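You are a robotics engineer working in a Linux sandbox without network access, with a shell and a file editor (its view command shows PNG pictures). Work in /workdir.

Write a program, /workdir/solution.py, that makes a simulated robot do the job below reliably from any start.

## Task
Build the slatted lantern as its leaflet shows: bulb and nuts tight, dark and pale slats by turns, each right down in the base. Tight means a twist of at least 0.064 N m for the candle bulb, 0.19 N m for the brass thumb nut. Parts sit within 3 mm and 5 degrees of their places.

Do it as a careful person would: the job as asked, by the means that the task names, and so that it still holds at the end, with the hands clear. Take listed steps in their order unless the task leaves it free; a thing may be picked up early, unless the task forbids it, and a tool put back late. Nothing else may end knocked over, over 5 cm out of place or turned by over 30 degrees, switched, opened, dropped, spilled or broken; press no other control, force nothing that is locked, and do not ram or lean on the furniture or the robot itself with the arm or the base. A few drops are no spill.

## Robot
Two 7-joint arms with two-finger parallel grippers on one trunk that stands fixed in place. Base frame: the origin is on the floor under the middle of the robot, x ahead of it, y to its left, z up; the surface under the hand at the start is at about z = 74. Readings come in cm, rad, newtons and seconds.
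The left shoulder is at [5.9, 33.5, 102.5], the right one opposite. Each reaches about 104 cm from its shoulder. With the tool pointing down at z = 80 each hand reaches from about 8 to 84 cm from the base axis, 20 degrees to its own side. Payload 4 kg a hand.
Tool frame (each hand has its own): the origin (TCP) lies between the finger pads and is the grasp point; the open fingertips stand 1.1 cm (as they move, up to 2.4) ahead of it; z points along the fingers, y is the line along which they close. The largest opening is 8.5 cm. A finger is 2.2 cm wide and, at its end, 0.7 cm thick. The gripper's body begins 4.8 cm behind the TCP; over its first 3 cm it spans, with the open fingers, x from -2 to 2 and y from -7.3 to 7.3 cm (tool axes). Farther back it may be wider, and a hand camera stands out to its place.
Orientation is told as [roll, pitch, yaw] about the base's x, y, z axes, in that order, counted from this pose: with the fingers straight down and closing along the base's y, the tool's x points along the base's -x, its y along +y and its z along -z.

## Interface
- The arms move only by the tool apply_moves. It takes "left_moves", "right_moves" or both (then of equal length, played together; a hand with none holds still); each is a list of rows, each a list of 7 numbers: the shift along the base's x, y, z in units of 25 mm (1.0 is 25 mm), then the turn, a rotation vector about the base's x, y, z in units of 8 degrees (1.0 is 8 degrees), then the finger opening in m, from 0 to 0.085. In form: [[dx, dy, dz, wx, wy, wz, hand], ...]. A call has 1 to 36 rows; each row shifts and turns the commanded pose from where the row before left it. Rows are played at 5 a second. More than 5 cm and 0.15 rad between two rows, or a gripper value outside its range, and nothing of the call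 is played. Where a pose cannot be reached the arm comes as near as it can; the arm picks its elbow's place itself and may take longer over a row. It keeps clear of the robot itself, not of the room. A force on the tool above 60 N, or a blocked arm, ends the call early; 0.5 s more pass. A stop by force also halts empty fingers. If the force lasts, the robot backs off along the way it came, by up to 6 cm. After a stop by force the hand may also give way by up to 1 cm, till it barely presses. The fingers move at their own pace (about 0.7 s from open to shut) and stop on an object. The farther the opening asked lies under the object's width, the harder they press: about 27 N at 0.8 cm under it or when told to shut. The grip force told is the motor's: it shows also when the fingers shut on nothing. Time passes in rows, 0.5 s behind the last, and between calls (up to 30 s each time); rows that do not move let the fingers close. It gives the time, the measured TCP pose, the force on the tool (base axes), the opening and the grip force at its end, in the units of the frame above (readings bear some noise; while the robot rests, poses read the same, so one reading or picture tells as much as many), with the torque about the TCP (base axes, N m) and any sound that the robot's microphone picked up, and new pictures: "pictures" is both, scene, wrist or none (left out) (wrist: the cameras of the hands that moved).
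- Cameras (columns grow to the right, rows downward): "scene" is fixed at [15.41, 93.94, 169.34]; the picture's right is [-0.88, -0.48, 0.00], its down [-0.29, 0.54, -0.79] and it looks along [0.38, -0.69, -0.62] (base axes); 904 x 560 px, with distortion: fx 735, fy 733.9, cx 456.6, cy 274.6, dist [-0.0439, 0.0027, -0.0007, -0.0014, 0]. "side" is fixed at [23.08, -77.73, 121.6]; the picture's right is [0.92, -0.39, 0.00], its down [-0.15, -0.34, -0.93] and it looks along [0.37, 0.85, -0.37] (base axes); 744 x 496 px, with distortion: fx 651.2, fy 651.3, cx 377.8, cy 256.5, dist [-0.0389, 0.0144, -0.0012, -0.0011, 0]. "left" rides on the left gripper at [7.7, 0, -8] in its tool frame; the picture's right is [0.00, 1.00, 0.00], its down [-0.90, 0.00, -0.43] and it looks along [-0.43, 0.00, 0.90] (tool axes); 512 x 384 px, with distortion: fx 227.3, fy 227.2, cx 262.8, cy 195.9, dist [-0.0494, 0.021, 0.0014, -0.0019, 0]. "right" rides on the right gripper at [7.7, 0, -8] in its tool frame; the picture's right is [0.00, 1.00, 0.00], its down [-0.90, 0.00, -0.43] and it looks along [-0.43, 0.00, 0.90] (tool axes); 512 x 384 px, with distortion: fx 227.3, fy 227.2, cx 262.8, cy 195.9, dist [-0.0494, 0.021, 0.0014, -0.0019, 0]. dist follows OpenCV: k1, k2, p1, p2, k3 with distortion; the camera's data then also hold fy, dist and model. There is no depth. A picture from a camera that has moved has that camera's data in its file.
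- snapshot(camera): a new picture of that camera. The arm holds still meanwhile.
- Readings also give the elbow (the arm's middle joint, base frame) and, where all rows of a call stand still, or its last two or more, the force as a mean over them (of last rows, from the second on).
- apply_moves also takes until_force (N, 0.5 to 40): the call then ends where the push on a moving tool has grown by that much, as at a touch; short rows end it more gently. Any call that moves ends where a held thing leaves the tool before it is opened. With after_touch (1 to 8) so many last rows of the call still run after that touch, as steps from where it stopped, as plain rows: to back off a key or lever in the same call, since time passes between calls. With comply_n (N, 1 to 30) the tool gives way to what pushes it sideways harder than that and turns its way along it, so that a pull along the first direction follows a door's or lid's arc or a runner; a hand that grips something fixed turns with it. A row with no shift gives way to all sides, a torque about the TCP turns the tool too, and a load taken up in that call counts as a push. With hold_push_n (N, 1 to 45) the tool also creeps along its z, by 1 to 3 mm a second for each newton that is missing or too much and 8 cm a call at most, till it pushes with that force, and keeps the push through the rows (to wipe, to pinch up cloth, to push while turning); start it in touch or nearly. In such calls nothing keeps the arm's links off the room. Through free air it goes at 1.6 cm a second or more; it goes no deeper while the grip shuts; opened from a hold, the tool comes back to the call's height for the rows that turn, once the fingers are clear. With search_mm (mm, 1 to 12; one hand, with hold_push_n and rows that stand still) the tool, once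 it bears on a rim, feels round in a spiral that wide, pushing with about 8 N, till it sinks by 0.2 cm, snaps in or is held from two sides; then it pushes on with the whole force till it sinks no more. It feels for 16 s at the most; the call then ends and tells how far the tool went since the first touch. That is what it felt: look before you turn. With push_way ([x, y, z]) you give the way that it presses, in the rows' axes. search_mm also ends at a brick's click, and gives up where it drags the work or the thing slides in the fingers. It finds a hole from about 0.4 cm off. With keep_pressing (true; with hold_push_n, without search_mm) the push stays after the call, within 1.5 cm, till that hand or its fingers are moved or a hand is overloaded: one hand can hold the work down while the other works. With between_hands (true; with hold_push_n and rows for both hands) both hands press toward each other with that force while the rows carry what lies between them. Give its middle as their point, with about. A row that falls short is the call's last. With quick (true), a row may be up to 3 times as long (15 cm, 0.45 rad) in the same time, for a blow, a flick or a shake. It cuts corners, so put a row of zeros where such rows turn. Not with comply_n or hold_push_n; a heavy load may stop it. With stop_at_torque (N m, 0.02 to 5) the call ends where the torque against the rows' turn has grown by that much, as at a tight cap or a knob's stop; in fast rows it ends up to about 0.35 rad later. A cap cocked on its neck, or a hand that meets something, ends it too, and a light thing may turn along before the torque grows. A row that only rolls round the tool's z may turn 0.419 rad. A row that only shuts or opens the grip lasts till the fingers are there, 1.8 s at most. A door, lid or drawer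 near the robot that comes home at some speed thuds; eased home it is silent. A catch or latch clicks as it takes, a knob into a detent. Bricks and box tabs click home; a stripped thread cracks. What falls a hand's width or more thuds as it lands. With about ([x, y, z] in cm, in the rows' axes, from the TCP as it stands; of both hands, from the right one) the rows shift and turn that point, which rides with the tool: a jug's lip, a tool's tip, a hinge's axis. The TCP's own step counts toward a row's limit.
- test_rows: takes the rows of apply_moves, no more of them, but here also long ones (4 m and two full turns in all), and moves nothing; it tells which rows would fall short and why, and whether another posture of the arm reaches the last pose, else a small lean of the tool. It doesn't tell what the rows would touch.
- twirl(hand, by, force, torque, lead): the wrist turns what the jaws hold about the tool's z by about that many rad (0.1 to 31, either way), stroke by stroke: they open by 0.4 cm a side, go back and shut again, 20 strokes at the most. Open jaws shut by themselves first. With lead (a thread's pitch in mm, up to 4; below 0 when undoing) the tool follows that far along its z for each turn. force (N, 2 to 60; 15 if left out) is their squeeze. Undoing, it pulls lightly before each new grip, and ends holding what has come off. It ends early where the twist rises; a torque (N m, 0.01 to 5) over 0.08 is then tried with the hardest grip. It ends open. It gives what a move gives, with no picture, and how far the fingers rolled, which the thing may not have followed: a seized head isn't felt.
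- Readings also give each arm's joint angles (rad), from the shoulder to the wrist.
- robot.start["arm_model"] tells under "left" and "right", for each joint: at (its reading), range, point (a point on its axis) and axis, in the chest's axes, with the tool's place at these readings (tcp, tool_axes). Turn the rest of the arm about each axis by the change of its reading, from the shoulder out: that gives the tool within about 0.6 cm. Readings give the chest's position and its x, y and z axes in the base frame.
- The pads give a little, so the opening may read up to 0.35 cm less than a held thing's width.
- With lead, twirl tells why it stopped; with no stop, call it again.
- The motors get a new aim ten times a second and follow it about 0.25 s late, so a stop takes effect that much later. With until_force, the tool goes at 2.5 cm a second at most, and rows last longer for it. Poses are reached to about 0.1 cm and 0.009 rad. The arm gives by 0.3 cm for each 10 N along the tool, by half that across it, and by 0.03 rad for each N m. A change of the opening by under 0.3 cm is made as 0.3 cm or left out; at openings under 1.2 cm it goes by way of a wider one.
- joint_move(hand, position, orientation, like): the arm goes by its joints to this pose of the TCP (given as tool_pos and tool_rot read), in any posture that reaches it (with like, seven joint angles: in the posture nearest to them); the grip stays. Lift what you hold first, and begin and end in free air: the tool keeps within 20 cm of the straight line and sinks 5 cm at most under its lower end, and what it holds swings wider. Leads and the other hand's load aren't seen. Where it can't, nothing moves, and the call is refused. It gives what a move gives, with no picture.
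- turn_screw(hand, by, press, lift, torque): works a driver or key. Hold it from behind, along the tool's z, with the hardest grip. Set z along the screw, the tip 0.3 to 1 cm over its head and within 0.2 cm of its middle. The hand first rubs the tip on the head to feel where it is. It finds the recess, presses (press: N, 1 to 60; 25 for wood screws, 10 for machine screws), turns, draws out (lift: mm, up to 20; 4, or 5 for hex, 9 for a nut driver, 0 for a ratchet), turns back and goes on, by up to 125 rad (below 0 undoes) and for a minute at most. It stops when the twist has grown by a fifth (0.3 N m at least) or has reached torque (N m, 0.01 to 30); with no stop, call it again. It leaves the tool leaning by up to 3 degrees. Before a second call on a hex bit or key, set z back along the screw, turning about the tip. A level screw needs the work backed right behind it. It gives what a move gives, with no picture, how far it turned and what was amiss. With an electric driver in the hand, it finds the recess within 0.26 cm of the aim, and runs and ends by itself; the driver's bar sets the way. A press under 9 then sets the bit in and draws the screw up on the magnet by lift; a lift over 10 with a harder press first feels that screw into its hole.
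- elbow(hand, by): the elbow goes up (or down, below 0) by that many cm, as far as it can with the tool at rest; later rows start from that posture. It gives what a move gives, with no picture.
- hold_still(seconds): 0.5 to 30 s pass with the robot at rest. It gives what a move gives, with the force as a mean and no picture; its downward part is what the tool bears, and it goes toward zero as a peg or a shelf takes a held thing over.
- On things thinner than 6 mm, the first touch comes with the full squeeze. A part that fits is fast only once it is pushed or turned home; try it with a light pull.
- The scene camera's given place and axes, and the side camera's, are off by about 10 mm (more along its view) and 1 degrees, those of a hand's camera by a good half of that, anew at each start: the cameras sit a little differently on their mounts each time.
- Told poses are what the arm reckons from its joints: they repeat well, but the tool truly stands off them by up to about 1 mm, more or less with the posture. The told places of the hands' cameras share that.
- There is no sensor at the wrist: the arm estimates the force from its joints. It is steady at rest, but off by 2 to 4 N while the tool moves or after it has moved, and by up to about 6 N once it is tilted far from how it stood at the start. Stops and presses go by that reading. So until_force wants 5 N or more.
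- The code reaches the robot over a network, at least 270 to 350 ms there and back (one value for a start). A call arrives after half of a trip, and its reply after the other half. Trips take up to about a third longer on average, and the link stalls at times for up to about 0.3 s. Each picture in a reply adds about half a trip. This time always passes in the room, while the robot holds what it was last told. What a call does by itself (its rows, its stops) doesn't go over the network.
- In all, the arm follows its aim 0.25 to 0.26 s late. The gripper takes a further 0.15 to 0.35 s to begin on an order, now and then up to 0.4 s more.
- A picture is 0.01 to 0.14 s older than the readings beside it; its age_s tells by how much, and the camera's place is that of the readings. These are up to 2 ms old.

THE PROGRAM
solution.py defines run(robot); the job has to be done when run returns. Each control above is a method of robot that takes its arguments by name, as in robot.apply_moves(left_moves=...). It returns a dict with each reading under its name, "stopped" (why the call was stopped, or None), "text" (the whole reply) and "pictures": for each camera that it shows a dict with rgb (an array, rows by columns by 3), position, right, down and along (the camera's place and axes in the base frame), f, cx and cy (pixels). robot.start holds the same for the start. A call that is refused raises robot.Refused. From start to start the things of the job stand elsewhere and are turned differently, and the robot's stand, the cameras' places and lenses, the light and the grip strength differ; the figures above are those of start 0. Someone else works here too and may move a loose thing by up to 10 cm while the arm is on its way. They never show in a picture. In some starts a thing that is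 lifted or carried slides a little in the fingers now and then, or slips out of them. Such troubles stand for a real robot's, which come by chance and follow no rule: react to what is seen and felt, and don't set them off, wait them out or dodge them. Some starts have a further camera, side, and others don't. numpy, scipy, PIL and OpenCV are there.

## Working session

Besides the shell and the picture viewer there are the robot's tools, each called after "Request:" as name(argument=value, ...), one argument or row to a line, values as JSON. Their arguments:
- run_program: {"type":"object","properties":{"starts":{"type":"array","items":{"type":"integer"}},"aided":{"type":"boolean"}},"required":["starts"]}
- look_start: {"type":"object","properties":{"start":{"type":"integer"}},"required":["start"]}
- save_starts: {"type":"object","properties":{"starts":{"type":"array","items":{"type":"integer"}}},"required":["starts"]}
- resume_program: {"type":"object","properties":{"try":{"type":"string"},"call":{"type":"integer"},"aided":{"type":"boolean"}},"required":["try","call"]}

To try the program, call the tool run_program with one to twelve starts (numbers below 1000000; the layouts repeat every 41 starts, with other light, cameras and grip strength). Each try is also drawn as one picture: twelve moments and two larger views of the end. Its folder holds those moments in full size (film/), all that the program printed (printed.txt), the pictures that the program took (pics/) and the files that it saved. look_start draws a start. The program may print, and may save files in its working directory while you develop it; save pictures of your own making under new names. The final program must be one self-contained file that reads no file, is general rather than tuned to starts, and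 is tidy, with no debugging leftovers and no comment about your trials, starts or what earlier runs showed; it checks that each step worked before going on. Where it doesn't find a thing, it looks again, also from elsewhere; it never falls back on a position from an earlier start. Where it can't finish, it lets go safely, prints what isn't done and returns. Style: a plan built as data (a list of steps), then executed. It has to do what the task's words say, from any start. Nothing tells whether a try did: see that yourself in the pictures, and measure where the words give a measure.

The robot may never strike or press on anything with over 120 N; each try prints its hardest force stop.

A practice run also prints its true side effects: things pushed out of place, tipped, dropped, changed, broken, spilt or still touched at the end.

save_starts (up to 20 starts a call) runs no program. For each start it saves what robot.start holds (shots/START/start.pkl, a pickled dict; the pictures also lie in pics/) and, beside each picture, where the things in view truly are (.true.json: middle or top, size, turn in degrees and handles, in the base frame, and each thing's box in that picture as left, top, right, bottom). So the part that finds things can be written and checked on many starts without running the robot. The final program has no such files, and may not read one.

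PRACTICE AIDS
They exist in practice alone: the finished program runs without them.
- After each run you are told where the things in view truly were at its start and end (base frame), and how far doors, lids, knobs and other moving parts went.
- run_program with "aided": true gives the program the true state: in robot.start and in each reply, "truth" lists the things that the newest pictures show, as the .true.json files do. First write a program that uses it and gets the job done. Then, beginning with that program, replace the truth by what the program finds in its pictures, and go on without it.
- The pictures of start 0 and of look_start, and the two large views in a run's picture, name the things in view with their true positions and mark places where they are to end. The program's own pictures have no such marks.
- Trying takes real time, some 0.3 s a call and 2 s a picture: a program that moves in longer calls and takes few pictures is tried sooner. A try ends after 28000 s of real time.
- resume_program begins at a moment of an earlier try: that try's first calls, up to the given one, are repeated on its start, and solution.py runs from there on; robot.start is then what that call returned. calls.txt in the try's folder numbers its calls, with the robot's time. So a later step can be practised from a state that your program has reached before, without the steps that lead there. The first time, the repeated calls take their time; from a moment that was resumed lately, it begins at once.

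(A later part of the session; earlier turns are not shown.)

```bash
cd /workdir/dev; cat src/h_steps.py
```

```text
# ----------------------------------------------------------------------------------------------
# Taking, placing and tightening
# ----------------------------------------------------------------------------------------------

SQUEEZE = 0.9                               # how far under a part's width the fingers are sent
NUT_TWIST, BULB_TWIST = 0.23, 0.1           # N m; a margin above what counts as tight
NUT_PITCH, NUT_SQUEEZE = 0.08, 26.0         # with this squeeze the pads slip on a nut before its thread is harmed
HOME = {NUT: 0.18, SLEEVE: 0.7, DARK_SLAT: 0.9, PALE_SLAT: 0.9}     # from this high a part settles by itself
RIMS = dict.fromkeys(SLATS, (1.5, 15.5))    # at these heights above its seat a slat enters a slot
RESTING_SLACK = (0.15, 0.15, 0.03, 0.01, 0.01, 0.01)
BULB_TRAVEL, NUT_TRAVEL = 0.9, 0.46         # from the thread's start to tight


@dataclass
class Seat:
    """Where a kind of part is to rest."""
    kind: Kind
    place: np.ndarray                       # in the lantern's frame
    gate: float                             # the height above it at which the part is lined up
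    guide: Kind = None                      # what it goes into, where that has some play

    def goal(self, bench):
        place = bench.lantern @ self.place
        guide = min(bench.all(self.guide), key=lambda part: length(part.middle() - place[:3, 3]), default=None)
        if guide is None:
            return place
        mouth = np.array([*place[:2, 3], guide.middle()[2]])
        shift = (carry(guide.place @ inverse(guide.seat), mouth) - mouth) * (1, 1, 0)
        if guide.kind is FRAME:
            return turned(place, np.cross(Z, shift) / FRAME_TOP, carry(place, 1.5 * Z))
        return shifted(place, shift)

    def occupant(self, bench):
        foot = self.goal(bench)[:3, 3]
        return next((part for part in bench.all(self.kind) if length(part.place[:3, 3] - foot) < 1.2 and tilt(part.place) < 15 * DEG), None)


def come_down(arm, path, level):
    """Follows a column from the hand's height down to a level."""
    arm.go([p for p in path[::-1] if level - 0.01 < p[2, 3] < arm.tool[2, 3] + 0.5])


def reach_in(arm, tool, name):
    """The last few centimetres of an open hand's way, ready to stop at a touch."""
    if arm.nudge(tool, 1.0, until_force=12):
        raise Trouble(f"the {arm.side} hand met something at the {name}")
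    if np.abs(arm.tool[:3, 3] - tool[:3, 3]).max() > 0.1:
        arm.nudge(tool)


def close_in(cell, arm, held, tool, opening):
    """Brings the open hand down round a loose part, and keeps an eye on the part on the way."""
    part, rise = held.part, rise_needed(tool, cell.bench.ceiling())
    near = tool[2, 3] + rise_needed(tool, carry(part.place, part.kind.skin())[:, 2].max() + 0.8)
    arm.grip = opening
    cell.travel(arm, column(arm, tool, 2.0, rise))
    for _ in range(2 if arm.tool[2, 3] > near + 6 else 1):
        body = cell.sight(part, [arm], RESTING_SLACK, None, grid(1.5, 1.5, 0, 0.15), grid(0, 0, 18 * DEG * (tilt(part.place) > 0.5), 6 * DEG))
        if body.seen > 0.3 and not body.is_there():
            raise Trouble(f"the {part.kind.name} is not where it was")
        tool = twin(part.kind, part.place, tool @ held.offset) @ inverse(held.offset)
        come_down(arm, column(arm, tool, 2.0, rise), near)
    reach_in(arm, tool, part.kind.name)


def take_hold(arm, held):
    """Shuts the fingers on a part."""
    part = held.part
    arm.set_grip(held.width - SQUEEZE)
    if not arm.grips_something(held.width):
        raise Trouble(f"the {arm.side} hand did not get hold of the {part.kind.name}")
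    offset = inverse(arm.tool) @ twin(part.kind, part.place, arm.tool @ held.offset)
    arm.held = replace(held, offset=pose((offset[0, 3], held.offset[1, 3], offset[2, 3]), held.offset[:3, :3]))


def let_go(arm):
    if arm.squeeze > 3:
        arm.set_grip(arm.opening + RELEASE_PLAY)
    arm.held = None


def pick(cell, transfer):
    arm, held = transfer.arm, transfer.held
    close_in(cell, arm, held, transfer.pick, transfer.opening)
    take_hold(arm, held)
    arm.go(column(arm, arm.tool, draw_out(cell.bench, held.part), rise_needed(arm.tool, cell.bench.ceiling(), arm.held))[1:])


def hand_over(cell, choice, interim):
    """Passes the held part to the other hand, which takes it with one of some grips; tells whether there was a way."""
    giver = cell.carrier()
    taker, part = cell.other(giver), giver.held.part
    for _ in range(3):
        meeting = best_handover(giver, taker, cell.bench, choice)
        if meeting is None:
            return False
        given, taken, held = meeting
        cell.travel(giver, [given])
        if cell.sight_held(giver, both=False) < 0.7:
            break
    taker.grip, leaving = held.width + RELEASE_PLAY, taker
    cell.move(taker, taken @ pose(-APPROACH * Z))
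    try:
        for distance in 4.0, 2.5:
            cell.sight_held(giver)
            taken = twin(part.kind, part.place, taken @ held.offset) @ inverse(held.offset)
            taker.go([taken @ pose(-distance * Z)])
        reach_in(taker, taken, part.kind.name)
        take_hold(taker, replace(held, interim=interim))
        leaving = giver
    finally:
        let_go(leaving)
        leaving.go([leaving.tool @ pose(-APPROACH * Z)])
    cell.park(giver)
    return True


def regrip(cell, seat):
    """Gets the held part a step nearer to a grip with which it can go into its seat."""
    part, taker = cell.carrier().held.part, cell.other(cell.carrier())
    final = placing_grips(taker, cell.bench, part, seat.goal(cell.bench), seat.gate)
    if part.kind is NUT or not (hand_over(cell, final, False) or hand_over(cell, grips(part.kind, (90, -90, 180)), True)):
        put_away(cell)
        raise Trouble(f"the {part.kind.name} could not be put in its place as it was held")


def steer(arm, goal):
    """Brings the held part's foot over a pose, and its axes onto it, by the arm's readings."""
    kind = arm.held.part.kind
    least = max(0.35 * DEG, 0.06 / np.ptp(kind.skin(), axis=0).max())
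    for count in range(5):
        place = arm.load()
        swing = turn_vector(twin(kind, goal, place)[:3, :3] @ place[:3, :3].T)
        swing *= (np.abs(swing) > least) & (count < 2)
        if not swing.any() and (np.abs(goal[:3, 3] - place[:3, 3]) < (0.06, 0.06, 0.2)).all():
            return
        why = arm.nudge(pose(goal[:3, 3], turn(swing) @ place[:3, :3]) @ inverse(arm.held.offset))
        if why:
            raise Trouble(f"the {arm.side} arm stopped: {why}")


def lower(arm, goal, force):
    """Lowers the held part toward a pose till it bears, gently at first and wherever it may catch."""
    way, rims = goal[:3, 2] if tilt(goal) < 3 * DEG else Z, RIMS.get(arm.held.part.kind, ())
    height, steps = arm.load()[2, 3] - goal[2, 3], [0.0]
    while steps[-1] < height + 0.3:
        pace = 0.1 if any(-0.6 < height - steps[-1] - rim < 0.6 for rim in rims) else 0.25 if steps[-1] < 1.2 else 0.55
        steps.append(min(steps[-1] + pace, height + 0.3))
    arm.follow([shifted(arm.aim, -step * way) for step in steps], until_force=force)
    if not arm.grips_something(arm.held.width):
        raise Trouble(f"the {arm.held.part.kind.name} slipped out of the {arm.side} hand")


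def above(goal, height):
    return shifted(goal, height * (goal[:3, 2] if tilt(goal) < 3 * DEG else Z))


def bring_over(cell, seat):
    """Carries the held part to the gate above its seat, and tells in which hand."""
    bench = cell.bench
    for _ in range(7):
        arm = cell.carrier()
        held = arm.held
        tool = None if held.interim else best_column(arm, bench, held, seat.goal(bench), seat.gate, held.width + RELEASE_PLAY, leeway=0.13)[1]
        if tool is None:
            regrip(cell, seat)
            continue
        path = column(arm, tool, seat.gate, rise_needed(tool, bench.ceiling(), held))
        cell.travel(arm, path)
        if cell.sight_held(arm, both=False) < 0.6:
            low = [p for p in path if p[2, 3] - tool[2, 3] < seat.gate + 0.01]
            cell.watch(arm, low, held)
            come_down(arm, path, low[-1][2, 3])
            return arm
    raise Trouble(f"the {seat.kind.name} does not sit still in the hand")


def line_up(cell, arm, seat, aside=(0, 0)):
    """Steers the held part by sight to the gate above its seat."""
    for _ in range(3):
        cell.sight_held(arm)
        goal = shifted(above(seat.goal(cell.bench), seat.gate), (*aside, 0))
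        miss = length(goal[:2, 3] - arm.load()[:2, 3])
        steer(arm, goal)
        if miss < 0.3:
            break


def insert(cell, arm, seat):
    """Lines the held part up and lowers it till it is home; where it catches, it is eased and tried again."""
    bench, searches = cell.bench, 0
    asides = [(seat.goal(bench)[:3, :3] @ way)[:2] * 0.12 for way in (0 * X, X, -X, Y, -Y, 0 * X)]
    line_up(cell, arm, seat)
    for count in range(9):
        lower(arm, seat.goal(bench), 11 if count else 8)
        cell.sight_held(arm)
        short = arm.load()[2, 3] - seat.goal(bench)[2, 3]
        if short < HOME.get(seat.kind, 0.35):
            return
        if seat.kind not in SLATS and searches < min(3, 1 + count // 2 if short < seat.gate - 0.8 else (count + 1) // 2):
            searches += 1
            arm.follow([], rest=2, hold_push_n=10, search_mm=4, push_way=[0, 0, -1])
            arm.aim = arm.tool.copy()
        elif not asides:
            break
        elif seat.kind in SLATS:
            arm.go(line(arm.tool, shifted(arm.tool, (seat.gate - short) * Z)))
            line_up(cell, arm, seat, asides.pop(0))
        else:
            steer(arm, shifted(above(seat.goal(bench), min(short + 0.6, seat.gate)), (*asides.pop(0), 0)))
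    raise Trouble(f"the {seat.kind.name} does not go into its place")


def withdraw(cell, arm):
    """Lets go of what the hand holds, and rises."""
    let_go(arm)
    arm.go(column(arm, arm.tool, 2.0, rise_needed(arm.tool, cell.bench.ceiling()))[1:])


def settled(part, goal):
    """Tells whether a part rests at a pose, and if so takes it as fitted there."""
    goal = twin(part.kind, goal, part.place)
    near = length(part.middle() - carry(goal, part.kind.height / 2 * Z)) < 0.28 and gap_between(goal, part.place)[1] < 4.5 * DEG
    part.seat = goal if near else None
    return near


def confirm(cell, part, goal, felt=False):
    """Looks whether a part rests at a pose. Of one that was felt tight on its thread only the height is in doubt."""
    part.place, part.seat = twin(part.kind, goal, part.place), None
    body = cell.sight(part, cell.arms, (0.15, 0.15, 0.3, 0.02, 0.02, 0.02), None, grid(0, 0, 2.0, 0.1))
    if felt:
        part.place = shifted(goal, body.is_there() * (part.place - goal)[2, 3] * Z)
    if not ((felt or body.is_there()) and settled(part, goal)):
        raise Trouble(f"the {part.kind.name} is not seen in its place")


def free_spots(bench, part):
    """The roomiest spots on the mat, one on each side of the base; the nearer to the robot the better."""
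    spots = grid(9, 26, 0, 1.0) + (*bench.lantern[:2, 3], bench.floor + 1) - 4 * X
    room = openness(bench, spots, part) - 0.1 * spots[:, 0]
    best = [np.argmax(np.where(side * (spots[:, 1] - bench.lantern[1, 3]) > 0, room, -np.inf)) for side in (-1, 1)]
    return [spots[k] * (1, 1, 0) for k in sorted(best, key=lambda k: -room[k])]


def stopovers(bench, part):
    """Seats at which a part may be set down to be taken anew, the upright ones first."""
    kind = part.kind
    if kind is BULB:
        places = [(holder.place @ pose(0.3 * Z), HOLDER) for holder in bench.all(HOLDER)]
    elif kind in SLATS:
        places = [(rack.place @ slot, RACK) for rack in bench.all(RACK) for slot in RACK_SLOTS]
    else:
        places = []
    for lean in kind.rests:
        poses = list(resting_poses(kind, bench.floor, [lean]))
        places += [(shifted(place, spot), None) for spot in free_spots(bench, part) for place in poses[::len(poses) // 8 + 1]]
    others = [other for other in bench.parts if other is not part]
    return [Seat(kind, inverse(bench.lantern) @ place, 4.0 if guide else 1.5, guide)
            for place, guide in places if not collides(Part(kind, place), others)]


def set_down(cell, seat):
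    arm = bring_over(cell, seat)
    insert(cell, arm, seat)
    withdraw(cell, arm)


def put_away(cell, _=None):
    """Sets down what a hand holds."""
    arm = cell.carrier()
    if arm:
        arm.held.interim, opening = False, arm.held.width + RELEASE_PLAY
        for stop in stopovers(cell.bench, arm.held.part):
            if best_column(arm, cell.bench, arm.held, stop.goal(cell.bench), stop.gate, opening)[1] is not None:
                return set_down(cell, stop)
        raise Trouble(f"there is no place to set the {arm.held.part.kind.name} down")


def fetch(cell, seat):
    """Takes up a loose part for a seat; one that has gone astray comes first."""
    bench, goal = cell.bench, seat.goal(cell.bench)
    for _ in range(4):
        parts = bench.loose(seat.kind)
        if not parts:
            raise Trouble(f"no {seat.kind.name} is in sight")
        astray = [part for part in parts if bench.surrounds(part) or tilt(part.place) > 10 * DEG and part.kind is not NUT]
        for group in [[part] for part in astray] + [parts] * (len(parts) > len(astray)):
            transfer = best_transfer(cell.arms, bench, group, goal, seat.gate, grips(seat.kind))
            if transfer is None and seat.kind is not NUT:
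                handicaps = {arm: 0 if placing_grips(cell.other(arm), bench, group[0], goal, seat.gate) else 1 for arm in cell.arms}
                transfer = best_pick(handicaps, bench, group[0])
            if transfer:
                return pick(cell, transfer)
        if not (seat.kind is NUT and restage(cell, parts[0])):
            shove(cell, parts[0])
    raise Trouble(f"no {seat.kind.name} can be taken to its place")


def restage(cell, part):
    """Sets a part down upright, or else so that it can be righted further next; tells whether there was a way."""
    bench, place, stops = cell.bench, part.place, stopovers(cell.bench, part)

    def way(start, stop):
        part.place = start
        transfer = best_transfer(cell.arms, bench, [part], stop.goal(bench), stop.gate, makeshift_grips(part.kind))
        part.place = place
        return transfer

    for stop in stops:
        transfer, better = way(place, stop), [other for other in stops if tilt(other.place) < tilt(stop.place) - 45 * DEG]
        if transfer and (not better or any(way(stop.goal(bench), other) for other in better)):
            pick(cell, transfer)
            set_down(cell, stop)
            return True
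    return False


def shove(cell, part):
    """Pushes a part that no grip gets at into the open, and looks where it came to lie."""
    poke = best_shove(cell.arms, cell.bench, part)
    if poke is None:
        raise Trouble(f"the {part.kind.name} cannot be taken as it lies")
    arm, arm.grip, path = poke
    way_down = column(arm, path[0], 1.0, rise_needed(path[0], cell.bench.ceiling()))
    cell.travel(arm, path[::6] + way_down)
    come_down(arm, way_down, cell.bench.floor + 7)
    reach_in(arm, path[0], part.kind.name)
    arm.follow(path[1:], until_force=9)
    arm.go([shifted(arm.tool, -0.5 * unit((path[-1] - path[0])[:3, 3]))])
    arm.go(column(arm, arm.tool, 1.0, rise_needed(arm.tool, cell.bench.ceiling()))[1:])
    cell.survey()


def mount(cell, seat):
    """Puts a part into its seat. The bulb stays in the hand, to be screwed in."""
    if not cell.carrier():
        part = seat.occupant(cell.bench)
        if part and settled(part, seat.goal(cell.bench)):
            return
        fetch(cell, seat)
    arm = bring_over(cell, seat)
    part = arm.held.part
    insert(cell, arm, seat)
    if seat.kind is not BULB:
        withdraw(cell, arm)
        confirm(cell, part, seat.goal(cell.bench))


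def screw_bulb(cell, seat):
    bench, hold = cell.bench, BULB.holds[0]
    arm, bulb = cell.carrier(), bench.all(BULB)[0]
    held = Hold(bulb, inverse(grip_pose(BULB, hold, 0)), hold[2])
    if arm is None or angle_between(arm.tool[:3, 2], -Z) > 3 * DEG or length(arm.tool[:2, 3] - bench.lantern[:2, 3]) > 0.25:
        if arm:
            withdraw(cell, arm)
        options = [(*best_column(arm, bench, held, seat.goal(bench), 2.0, hold[2] + 1.8), arm) for arm in cell.arms]
        _, tool, arm = min(options, key=lambda option: option[0])
        if tool is None:
            raise Trouble("the bulb is out of reach")
        close_in(cell, arm, held, tool, hold[2] + 1.8)
    arm.held, firm = None, False
    for _ in range(5):
        arm.read(cell.robot.twirl(hand=arm.side, by=24, force=15, torque=BULB_TWIST, lead=2.8))
        firm = "torque asked for" in arm.reply["text"] and arm.reply["fingers rolled"] < 1.0
        if firm:
            break
    arm.aim, arm.grip = arm.tool.copy(), arm.opening
    withdraw(cell, arm)
    confirm(cell, bulb, above(seat.goal(bench), -BULB_TRAVEL), firm)
    if not firm:
        raise Trouble("the bulb does not get tight")


def screw_nut(cell, seat):
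    """Runs a nut down stroke by stroke till the pads ride over its corners, and then measures its twist."""
    bench, width = cell.bench, NUT.holds[0][2]
    nut, goal = seat.occupant(bench), above(seat.goal(bench), -NUT_TRAVEL)
    if nut is None:
        mount(cell, seat)
        nut = seat.occupant(bench)
    seen, nut.place = nut.place, above(goal, 0.2)
    arm, stroke = best_stroke(cell.arms, bench, nut)
    nut.place = seen
    if arm is None:
        raise Trouble("the nut is out of reach")
    arm.grip = width + RELEASE_PLAY
    path = column(arm, stroke[0], 2.0, rise_needed(stroke[0], bench.ceiling()))
    cell.travel(arm, path + stroke[::2] + path[-1:])
    come_down(arm, path, stroke[0][2, 3] + 2.0)
    reach_in(arm, stroke[0], NUT.name)
    stroke = [shifted(p, arm.aim[:3, 3] - stroke[0][:3, 3] - NUT_PITCH * k / 24 * Z) for k, p in enumerate(stroke)]
    span, bite = (len(stroke) - 1) / 24, SQUEEZE
    free_turns = (seen[2, 3] - goal[2, 3] - 0.15) / NUT_PITCH

    def turn_back():
        at = np.argmin([gap_between(p, arm.tool)[1] for p in stroke])
        arm.grip = width + RELEASE_PLAY
        arm.follow([arm.aim] + stroke[at::-1], quick=True)

    for turns in np.arange(span, 13, span):
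        arm.grip, widths = width - bite, []
        for leg in [stroke] if turns < free_turns else [stroke[:-2], stroke[-2:-1], stroke[-1:]]:
            why = arm.follow(leg, quick=True)
            widths.append(arm.opening)
            if why:
                break
        if not arm.grips_something(width):
            raise Trouble("the nut is not between the fingers")
        bite = np.clip(bite * math.sqrt(NUT_SQUEEZE / max(arm.squeeze, 1)), 0.5, 1.3)
        turn_back()
        if why or np.ptp(widths) > 0.06:
            if is_tight(arm, nut, stroke, width - bite):
                withdraw(cell, arm)
                return confirm(cell, nut, goal, felt=True)
            turn_back()
    raise Trouble("the nut does not get tight")


def is_tight(arm, nut, stroke, grip):
    """Turns a nut on in small steps and lets go after each; the drop in the felt twist is what the nut bore."""
    def twist():
        return (arm.torque + np.cross((arm.tool[:3, 3] - nut.middle()) / 100, arm.force))[2]

    for tool in [p for a, b in zip(stroke[:3], stroke[1:]) for p in line(a, b, 1, 8 * DEG)]:
        arm.grip = grip
        arm.follow([arm.aim, tool])
        borne = twist()
        arm.set_grip(NUT.holds[0][2] + RELEASE_PLAY)
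        if borne - twist() > NUT_TWIST:
            return True
    return False
```

```bash
cd /workdir/dev; cat src/f_find.py
```

```text
# ----------------------------------------------------------------------------------------------
# Finding things: the pictures vote for a colour over the table, and the edges decide
# ----------------------------------------------------------------------------------------------

WORK_AREA = ((43.0, 90.0), (-60.0, 60.0))
SMALL_SLACK = (0.3, 0.3, 0.1, 0.02, 0.02, 0.03)


def mat_colour(views, floor):
    """The mat is the bluest thing on the table."""
    points = np.array(list(product(*(np.arange(*span) for span in WORK_AREA), [floor])))
    colours = np.vstack([sample(view.rgb, view.project(points))[view.sees(points)] for view in views]) + 1.0
    colours = colours[colours.sum(1) > np.percentile(colours.sum(1), 20)]
    warmth = colours[:, 0] / colours[:, 2]
    return np.median(colours[warmth < np.percentile(warmth, 30)], 0)


class Votes:
    """The share of some views that show a colour, on level grids over an area."""

    def __init__(self, views, area=WORK_AREA, cell=0.4):
        self.views, self.cell, self.known = views, cell, {}
        self.grid = np.stack(np.meshgrid(*(np.arange(*span, cell) for span in area), indexing="ij"), -1)

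    @remembered
    def layer(self, colour, level):
        points = np.dstack([self.grid, np.full(self.grid.shape[:2], level * self.cell)])
        votes = sum(sample(view.likeness(colour), view.project(points)) for view in self.views)
        return votes[..., 0] / (votes[..., 1] + 0.3)

    @remembered
    def contrast(self, colour, level, size):
        """A layer without the bands of the table's edges."""
        layer = self.layer(colour, level)
        return layer - 0.9 * np.maximum(*(ndimage.gaussian_filter1d(layer, size / self.cell, axis) for axis in (0, 1)))

    def score(self, kind, place):
        """The vote for a thing that is moved from a pose near the origin to each point of the grid."""
        core = carry(place, kind.tinted())
        size = 2 + 2 * round(np.linalg.norm(core[:, :2], axis=1).max())
        steps = np.unique(np.round(core / self.cell).astype(int), axis=0)
        pad, (rows, columns) = np.abs(steps[:, :2]).max(), self.grid.shape[:2]
        layers = {k: np.pad(self.contrast(kind.colour, k, size), pad, "edge") for k in set(steps[:, 2])}
        return sum(layers[k][pad + i:pad + i + rows, pad + j:pad + j + columns] for i, j, k in steps) / len(steps)


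def resting_poses(kind, floor, tilts):
    """The poses in which a thing may rest on the floor with its middle over the origin."""
    for lean in tilts:
        axes = turn(lean * DEG * X)
        middle = axes @ kind.core().mean(0)
        skin = kind.skin() @ axes.T - middle
        period = 2 * math.pi / (kind.spins if lean % 180 == 0 else 1)
        count = 1 if period < 0.5 else math.ceil(period * np.linalg.norm(skin[:, :2], axis=1).max() / (0.8 if lean % 90 == 0 else 1.2))
        for yaw in np.arange(count) * period / count:
            yield pose((0, 0, floor - skin[:, 2].min()), turn(yaw * Z)) @ pose(-middle, axes)


def collides(part, others):
    """Whether a thing would share much of its room with one of some others."""
    def inside(a, b):
        if a.kind in SLATS and b.kind is RACK or length(a.middle() - b.middle()) > 18:
            return 0.0
        points = carry(a.place, a.kind.core())
        return (np.min([solid.distance(points) for solid in b.solids()], 0) < 0).mean()
    return any(max(inside(part, other), inside(other, part)) > 0.2 for other in others)


def is_borne(part, bench):
    """Whether a thing neither floats nor is sunk into the mat or the table, nor a slanting slat into a rack."""
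    if not bench.surroundings:
        return True
    skin = carry(part.place, part.kind.skin())
    in_rack = -clearance(skin, 0, [solid for rack in bench.all(RACK) for solid in rack.solids()])
    return (clearance(skin, 0, [bench.mat, bench.surroundings[0]]) > -0.3 and clearance(skin, 0, bench.solids(part)) < 0.35
            and (in_rack - 0.4) * tilt(part.place) < 0.25)


def is_end_for_end(part, views, solids):
    """Whether a lying thing with a white foot looks whiter at its other end."""
    if not part.kind.white_foot or abs(part.place[2, 2]) > 0.5:
        return False
    points = carry(part.place, np.outer((0.8, 1.9), part.kind.white_foot * Z))
    warmth = [sample(view.shades, view.project(points))[:, 1] for view in views if view.sees(points, solids).all()]
    return len(warmth) > 0 and np.median(np.diff(warmth)) < -0.03


def is_plausible(part, views, bench):
    """Whether a thing can be where it was fitted. The frame's stand and the table's far edge look like pale slats."""
    mistaken = part.kind is PALE_SLAT and (any(solid.distance(part.middle()) < 1.5 for solid in bench.stands)
                                           or part.middle()[0] > bench.area[0][1] - 1.5)
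    return (is_borne(part, bench) and not mistaken and not collides(part, bench.parts + bench.fixtures)
            and not is_end_for_end(part, views, bench.things()))


def judge(kind, place, views, solids, slack=(0.5, 0.5, 0.5, 0.08, 0.08, 0.08), reaches=(3, 2, 1.5, 1.5)):
    """The part that grows out of fitting a kind of thing from a pose."""
    body = Body(kind, place, views, solids, slack)
    fit([body], reaches=reaches)
    return Part(kind, body.place, merit=body.merit())


def settle(kind, guesses, shifts, views, solids):
    """The fits that grow out of the most promising of some rough poses."""
    rough = []
    for place in guesses:
        scores = scan(kind, place, shifts, views, solids)
        rough.append((scores.max(), shifted(place, shifts[scores.argmax()])))
    rough.sort(key=lambda item: -item[0])
    return [judge(kind, place, views, solids) for score, place in rough[:5] if score > 0.7 * rough[0][0]]


def search(kind, tilts, votes, bench):
    """The best fits at the spots that look like a kind of thing, the most likely spot first."""
    solids, others = bench.things(), bench.parts + bench.fixtures
    places = list(resting_poses(kind, bench.floor, tilts))
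    scores = np.array([np.maximum(*(votes.score(kind, shifted(place, z * Z)) for z in (-MAT_THICKNESS, kind.raised / 2)))
                       for place in places])
    best = scores.max(0)

    def best_fit(guesses, spot, reach):
        on_mat = bench.mat is not None and bench.mat.distance(np.array([*spot[:2], bench.floor])) < 0.01
        heights = np.arange(-0.3 if on_mat else -MAT_THICKNESS - 0.2, kind.raised + 0.1, 0.3)
        shifts = np.array(list(product(*[np.arange(-reach, reach + 0.1, 0.25)] * 2, heights)))
        fits = settle(kind, [place for place in guesses if not collides(Part(kind, place), others)], shifts, votes.views, solids)
        if kind.white_foot:
            about = kind.core().mean(0)
            fits = [judge(kind, turned(part.place, math.pi * Z, carry(part.place, about)), votes.views, solids)
                    if is_end_for_end(part, votes.views, solids) else part for part in fits]
        return max((part for part in fits if is_plausible(part, votes.views, bench)), key=lambda part: part.merit, default=None)

    peaks = np.argwhere((best == ndimage.maximum_filter(best, 7)) & (best > 0.05))
    for i, j in sorted(peaks, key=lambda peak: -best[tuple(peak)])[:40]:
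        near = np.s_[max(i - 2, 0):i + 3, max(j - 2, 0):j + 3]
        local = scores[(slice(None), *near)].reshape(len(places), -1)
        spots = votes.grid[near].reshape(-1, 2)[local.argmax(1)]
        order = [k for k in np.argsort(-local.max(1)) if local[k].max() > 0.6 * best[i, j]]
        most = 20 if kind is BULB else 8
        order = order[:most] + [k for k in order[most:] if abs(places[k][2, 2]) > 0.99][:2]
        part = best_fit([shifted(places[k], (*spots[k], 0)) for k in order], votes.grid[i, j], 1.0)
        if part and len(tilts) > 2 and 0.2 < part.merit < 0.65:
            spot = carry(part.place, kind.core().mean(0)) * (1, 1, 0)
            again = best_fit([shifted(place, spot) for place in places], spot, 0.5)
            part = again if again and again.merit > part.merit else part
        if part:
            yield part


def search_racks(kind, views, bench):
    """The best fits of a slat that stands in an empty slot of a rack, or leans out of it."""
    for rack, slot in product(bench.all(RACK), RACK_SLOTS):
        mouth, guesses = rack.place @ slot @ pose(SLOT_DEPTH * Z), []
        if not any(solid.distance(mouth[:3, 3]) < 0.3 for slat in bench.loose(*SLATS) for solid in slat.solids()):
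            for axis, angle in product((X, Y), np.arange(-35, 36, 2.5) * DEG):
                guesses.append(mouth @ pose(axes=turn(angle * axis)) @ pose(-min(0.2 / (abs(angle) + 0.01), SLOT_DEPTH) * Z))
            fits = settle(kind, guesses, grid(0.25, 0.25, 0.5, 0.25), views, bench.things())
            yield from (part for part in fits if is_plausible(part, views, bench))


class Strokes:
    """The straight edges in a view that belong to nothing that is known."""

    def __init__(self, view, bench):
        self.view, known = view, np.zeros(view.clear.shape, np.uint8)
        for part in bench.fixtures + bench.parts:
            for trace in traces(part.kind, part.place, [view], bench.things(part), 1.5):
                known[tuple(np.round(trace.laid(part.place)[1]).astype(int).T[::-1])] = 1
        unknown = (1 - cv2.dilate(known, cv2.getStructuringElement(cv2.MORPH_ELLIPSE, (5, 5)))) * view.clear
        self.edges = np.dstack([view.edges * unknown[..., None], unknown])
        detector = cv2.createLineSegmentDetector(cv2.LSD_REFINE_STD, 0.8, 0.7, 1.0)
        found = [detector.detect(np.clip(layer, 0, 255).astype(np.uint8))[0] for layer in (view.tones[..., 0], 2 * view.tones[..., 2] + 100)]
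        ends = np.vstack([ends for ends in found if ends is not None]).reshape(-1, 2, 2)
        along = ends[:, :1] + np.linspace(0, 1, 9)[:, None] * (ends[:, 1:] - ends[:, :1])
        self.ends = ends[(np.linalg.norm(ends[:, 1] - ends[:, 0], axis=1) > 14) & (sample(unknown, along).mean(1) > 0.55)]
        self.rays = view.rays(self.ends.astype(float)).reshape(-1, 2, 3)

    def support(self, ends, radius):
        """The edge strength along the flanks of some rods, beside how much of them counts."""
        view, total = self.view, 0
        points = ends[:, :1] + np.linspace(0.05, 0.95, 6)[:, None] * (ends[:, 1:] - ends[:, :1])
        aside = unit(np.cross(ends[:, 1] - ends[:, 0], ends[:, 0] - view.eye))[:, None]
        for side in {-radius, radius}:
            pixels = view.project(points + side * aside)
            x, y = unit(pixels[:, -1] - pixels[:, 0]).T
            found = sample(self.edges, pixels).mean(1)
            total = total + np.column_stack([found[:, 0] * (y * y - x * x) - 2 * found[:, 1] * x * y, found[:, 2]])
        return total


def support(strokes, ends, radius):
    total = sum(each.support(ends, radius) for each in strokes)
    return total[:, 0] / (total[:, 1] + 3)


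def straight_runs(strokes, bench, radius, longest):
    """The axes of rods with a radius (none for an edge) whose flanks two views show, the best first; a stroke serves only one."""
    rays = np.concatenate([each.rays for each in strokes])
    eyes = np.concatenate([np.tile(each.view.eye, (len(each.rays), 1)) for each in strokes])
    normals, runs, sources = unit(np.cross(rays[:, 0], rays[:, 1])), [], []
    pairs = np.argwhere(np.triu((np.abs(normals @ normals.T) < math.cos(15 * DEG)) & (eyes[:, None, 1] != eyes[:, 1]))).T
    low, high = np.transpose([*bench.area, (bench.floor - MAT_THICKNESS - 0.3, bench.floor + 22)])
    for sides in set(product((-radius, radius), repeat=2)):
        (a, b), (level_a, level_b) = normals[pairs], (normals * eyes).sum(1)[pairs][..., None] + np.reshape(sides, (2, 1, 1))
        way = np.cross(a, b)
        foot = np.cross(level_a * b - level_b * a, way) / (way * way).sum(1)[:, None]
        way, to_eye = unit(way), (eyes[pairs] - foot)[:, :, None]
        slant = (rays[pairs] * way[:, None]).sum(3)
        spans = np.sort(((to_eye * way[:, None]).sum(3) - slant * (rays[pairs] * to_eye).sum(3)) / (1.0001 - slant ** 2), 2)
        span = np.column_stack([spans[..., 0].min(0), spans[..., 1].max(0)])
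        ends = foot[:, None] + span[..., None] * way[:, None]
        shared, whole = spans[..., 1].min(0) - spans[..., 0].max(0), span[:, 1] - span[:, 0]
        keep = (shared > 2) & (whole > 4) & (whole < longest + 1) & ((ends > low) & (ends < high)).all((1, 2))
        runs.append(ends[keep])
        sources.append(pairs.T[keep])
    runs, sources = np.concatenate(runs), np.concatenate(sources)
    order = np.argsort(-support(strokes, runs, radius) * np.linalg.norm(runs[:, 1] - runs[:, 0], axis=1) ** 0.3)
    while len(order):
        best = runs[order[0]]
        yield best
        plane = unit(np.cross(best[0] - eyes, best[1] - eyes))
        used = np.abs((rays * plane[:, None]).sum(2)).max(1) * np.linalg.norm(best.mean(0) - eyes, axis=1) < radius + 0.35
        order = order[1:][~used[sources[order[1:]]].any(1)]


def search_lines(kind, views, bench):
    """The best fits of a long part that leans or lies on other things, along the straight edges that nothing explains."""
    strokes, solids, half_width = [Strokes(view, bench) for view in views], bench.things(), kind.solids[0].half[0]
    runs = (run for run in straight_runs(strokes, bench, half_width * (kind not in SLATS), kind.height)
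            if run[:, 2].max() > bench.floor + 1.2 and min(solid.distance(run.mean(0)) for solid in bench.surroundings + bench.stands) > 1.5)
    for run in islice(runs, 10):
        places, rough = [pose(run.mean(0), turn_between(Z, unit(run[1] - run[0])))], []
        if kind in SLATS:
            rolls = [places[0] @ pose(axes=turn(angle * DEG * Z)) for angle in range(0, 360, 10)]
            other_edge = support(strokes, np.array([run + 2 * half_width * place[:3, 0] for place in rolls]), 0)
            peaks = np.nonzero(other_edge == ndimage.maximum_filter1d(other_edge, 3, mode="wrap"))[0]
            places = [rolls[k] @ pose(half_width * X, ends) for k in peaks[np.argsort(-other_edge[peaks])[:3]] for ends in (None, DOWN)]
        slides = grid(0.3, 0.3, (kind.height - length(run[1] - run[0])) / 2 + 1, 0.3)
        for place in places:
            place, shifts = place @ pose(-kind.height / 2 * Z), slides @ place[:3, :3].T
            scores = scan(kind, place, shifts, views, solids)
            rough.append((scores.max(), shifted(place, shifts[scores.argmax()])))
        for _, place in sorted(rough, key=lambda item: -item[0])[:2]:
            part = judge(kind, judge(kind, place, views, solids).place, views, solids)
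            if is_plausible(part, views, bench):
                yield part


def slide_along(slat, views, bench):
    """A slat that does not stand, shifted along its length and turned end for end to where it fits best."""
    if slat.kind not in SLATS or tilt(slat.place) < 15 * DEG:
        return slat
    fits = [judge(slat.kind, place @ pose(slide * Z), views, bench.things())
            for place, slide in product((slat.place, end_for_end(slat.kind, slat.place)), np.arange(-3.6, 3.7, 0.6))]
    return max([slat] + [part for part in fits if is_plausible(part, views, bench)], key=lambda part: part.merit)


def distinct(parts, count, least=FAIR_MERIT):
    kept = []
    for part in sorted(parts, key=lambda part: -part.merit):
        if part.merit > least and len(kept) < count and not collides(part, kept):
            kept.append(part)
    return kept


def gather(count, sources, enough):
    """The best fits, up to a count, from as many sources as it takes for all of them to have enough merit."""
    parts = []
    for source in sources:
        if len(distinct(parts, count, enough)) == count:
            break
        for part in source:
            parts.append(part)
            if not isinstance(source, list) and len(distinct(parts, count, GOOD_MERIT)) == count:
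                break
    return distinct(parts, count)


def find(kind, count, votes, bench, hints=(), tilts=None):
    """Up to so many things of a kind that the bench does not know yet; the hints are tried first."""
    hinted = [judge(kind, place, votes.views, bench.things(), SMALL_SLACK)
              for place in hints if not collides(Part(kind, place), bench.parts + bench.fixtures)]
    return gather(count, [hinted, islice(search(kind, tilts or kind.tilts, votes, bench), 2 * count + 4)], FAIR_MERIT)


def find_astray(kind, count, votes, bench, doubtful):
    """Up to so many parts of a kind, however they have come to rest; they vie with some doubtful fits."""
    groups = [kind.tilts[1:]] if kind in SLATS else [kind.tilts[:1], kind.tilts[1:]] if len(kind.tilts) == 2 else [kind.tilts]
    sources = [islice(search(kind, tilts, votes, bench), 2 * count + 4) for tilts in groups]
    if kind in SLATS:
        sources.insert(0, search_racks(kind, votes.views, bench))
    if kind in (*SLATS, SLEEVE, SHADE):
        sources.append(search_lines(kind, votes.views, bench))
    return [slide_along(part, votes.views, bench) for part in gather(count, [doubtful, *sources], GOOD_MERIT)]


def find_mat(views, floor):
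    votes = Votes(views, cell=0.25)
    labels, _ = ndimage.label(ndimage.binary_opening(votes.layer(MAT, floor / votes.cell) > 0.45, iterations=3))
    sizes = np.bincount(labels.ravel())
    sizes[0] = 0
    middle, size, angle = cv2.minAreaRect(votes.grid[sizes[labels] > 0.15 * sizes.max()].astype(np.float32))
    if abs(wrap(angle, 180)) > 45:
        size = size[::-1]
    return Solid("box", pose((*middle, floor - MAT_THICKNESS / 2), turn(wrap(angle, 90) * DEG * Z)), np.array([*size, MAT_THICKNESS]) / 2)


def upright(place, height):
    return pose((*place[:2, 3], height), turn(heading(place) * Z))


def map_bench(rigs):
    """Finds the base and the fixtures, and trims the mounts of the cameras that took each rig of views."""
    bench, views = Bench(), [view for rig in rigs for view in rig]
    votes = Votes(views)
    anchors = find(BASE, 1, votes, bench)
    if not anchors:
        raise Trouble("the base is not in sight")
    bench.fixtures = anchors[:]
    anchors += find(FRAME, 1, votes, bench, tilts=(0,)) + find(SLEEVE, 4, votes, bench, tilts=(0,))
    bodies = [Body(part.kind, part.place, views, [s for other in anchors if other is not part for s in other.solids()],
                   (0.5, 0.5, 0.5, 0.02, 0.02, 0.02)) for part in anchors]
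    bodies += [Body(FINGERS, view.told @ inverse(CAMERA_MOUNT), [view], []) for view in views]
    for reaches in (8, 5, 3, 2), (3, 2, 1.5):
        fit(bodies, [(rig, (0.5, 0.5, 0.5, 0.01, 0.01, 0.01)) for rig in rigs], reaches)
    place = bodies[0].place
    bench.lantern = pose(place[:3, 3], turn(wrap(heading(place), math.pi / 2) * Z))
    bench.floor = place[2, 3] - BASE_HEIGHT
    bench.mat = find_mat(views, bench.floor)
    bench.fixtures = [Part(BASE, bench.lantern)]
    (near, right, _), (far, left, _) = bench.mat.extent()
    bench.area = (near - 6, far + 0.5), (right - 4, left + 4)
    bench.surroundings = [box((near - 4.5, far + 30), (right - 3, left + 3), (0, bench.floor - MAT_THICKNESS)),
                          bar((far + 3.3, 0, bench.floor - 1.5), (far + 18.3, 0, bench.floor + 26), 1, 70)]
    votes = Votes(views, bench.area)
    bench.parts = [Part(body.kind, body.place) for body in bodies[1:len(anchors)]]
    bench.stands = [solid.at(part.place) for part in bench.parts for solid in part.kind.stand]
    for kind in SLATS:
        bench.parts += find(kind, 4, votes, bench, tilts=(0,))
    racks = [upright(slat.place @ inverse(slot), bench.floor) for slat in bench.loose(*SLATS) for slot in RACK_SLOTS]
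    bench.fixtures += find(RACK, 2, votes, bench, racks)
    bench.fixtures += find(HOLDER, 1, votes, bench)
    for fixture in bench.fixtures:
        fixture.seat = fixture.place
    slats = [Part(DARK_SLAT, rack.place @ slot) for rack in bench.all(RACK) for slot in RACK_SLOTS]
    bench.parts = bench.loose(FRAME, SLEEVE) + slats
    for slat in slats:
        slat.kind = max(SLATS, key=lambda kind: colour_share(kind, slat.place, views, bench.things(slat)))
    return bench


def take_stock(bench, views, hints=()):
    """Checks that the loose parts are where they were, and looks for those that are not."""
    seen = [judge(part.kind, part.place, views, bench.things(part), SMALL_SLACK) for part in bench.loose(*KIT)]
    bench.parts = bench.fitted(*KIT)
    for hint in hints:
        rises = [shifted(hint.place, rise * Z) for rise in (0, 1.5)[:1 + (hint.kind in SLATS)]]
        guesses = [turned(place, swing, hint.middle() + 5 * Z) for place in rises for swing in grid(4 * DEG, 4 * DEG, 0, 2 * DEG)]
        fits = [judge(hint.kind, hint.place, views, bench.things(), SMALL_SLACK)]
        seen += distinct(fits + (settle(hint.kind, guesses, grid(0.2, 0.2, 0.2, 0.2), views, bench.things()) if hint.kind in SLATS else []),
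                         1, GOOD_MERIT - 0.1)
    for kind, count in KIT.items():
        least = POOR_MERIT if kind in SLATS else GOOD_MERIT - 0.1
        bench.parts += distinct([part for part in seen if part.kind is kind], count - len(bench.all(kind)), least)
    votes = Votes(views, bench.area)
    for kind, count in KIT.items():
        doubtful = [part for part in seen if part.kind is kind and not collides(part, bench.parts)]
        bench.parts += find_astray(kind, count - len(bench.all(kind)), votes, bench, doubtful)
    for part in bench.loose(COLLAR, NUT, SHADE):
        for level in bench.floor, bench.floor - MAT_THICKNESS:
            if tilt(part.place) < 8 * DEG and abs(part.place[2, 3] - level) < 0.35:
                part.place = pose((*part.middle()[:2], level))
        sunk = -clearance(carry(part.place, part.kind.skin()), 0, [bench.surroundings[0]], 0)
        part.place = shifted(part.place, sunk * Z)
```

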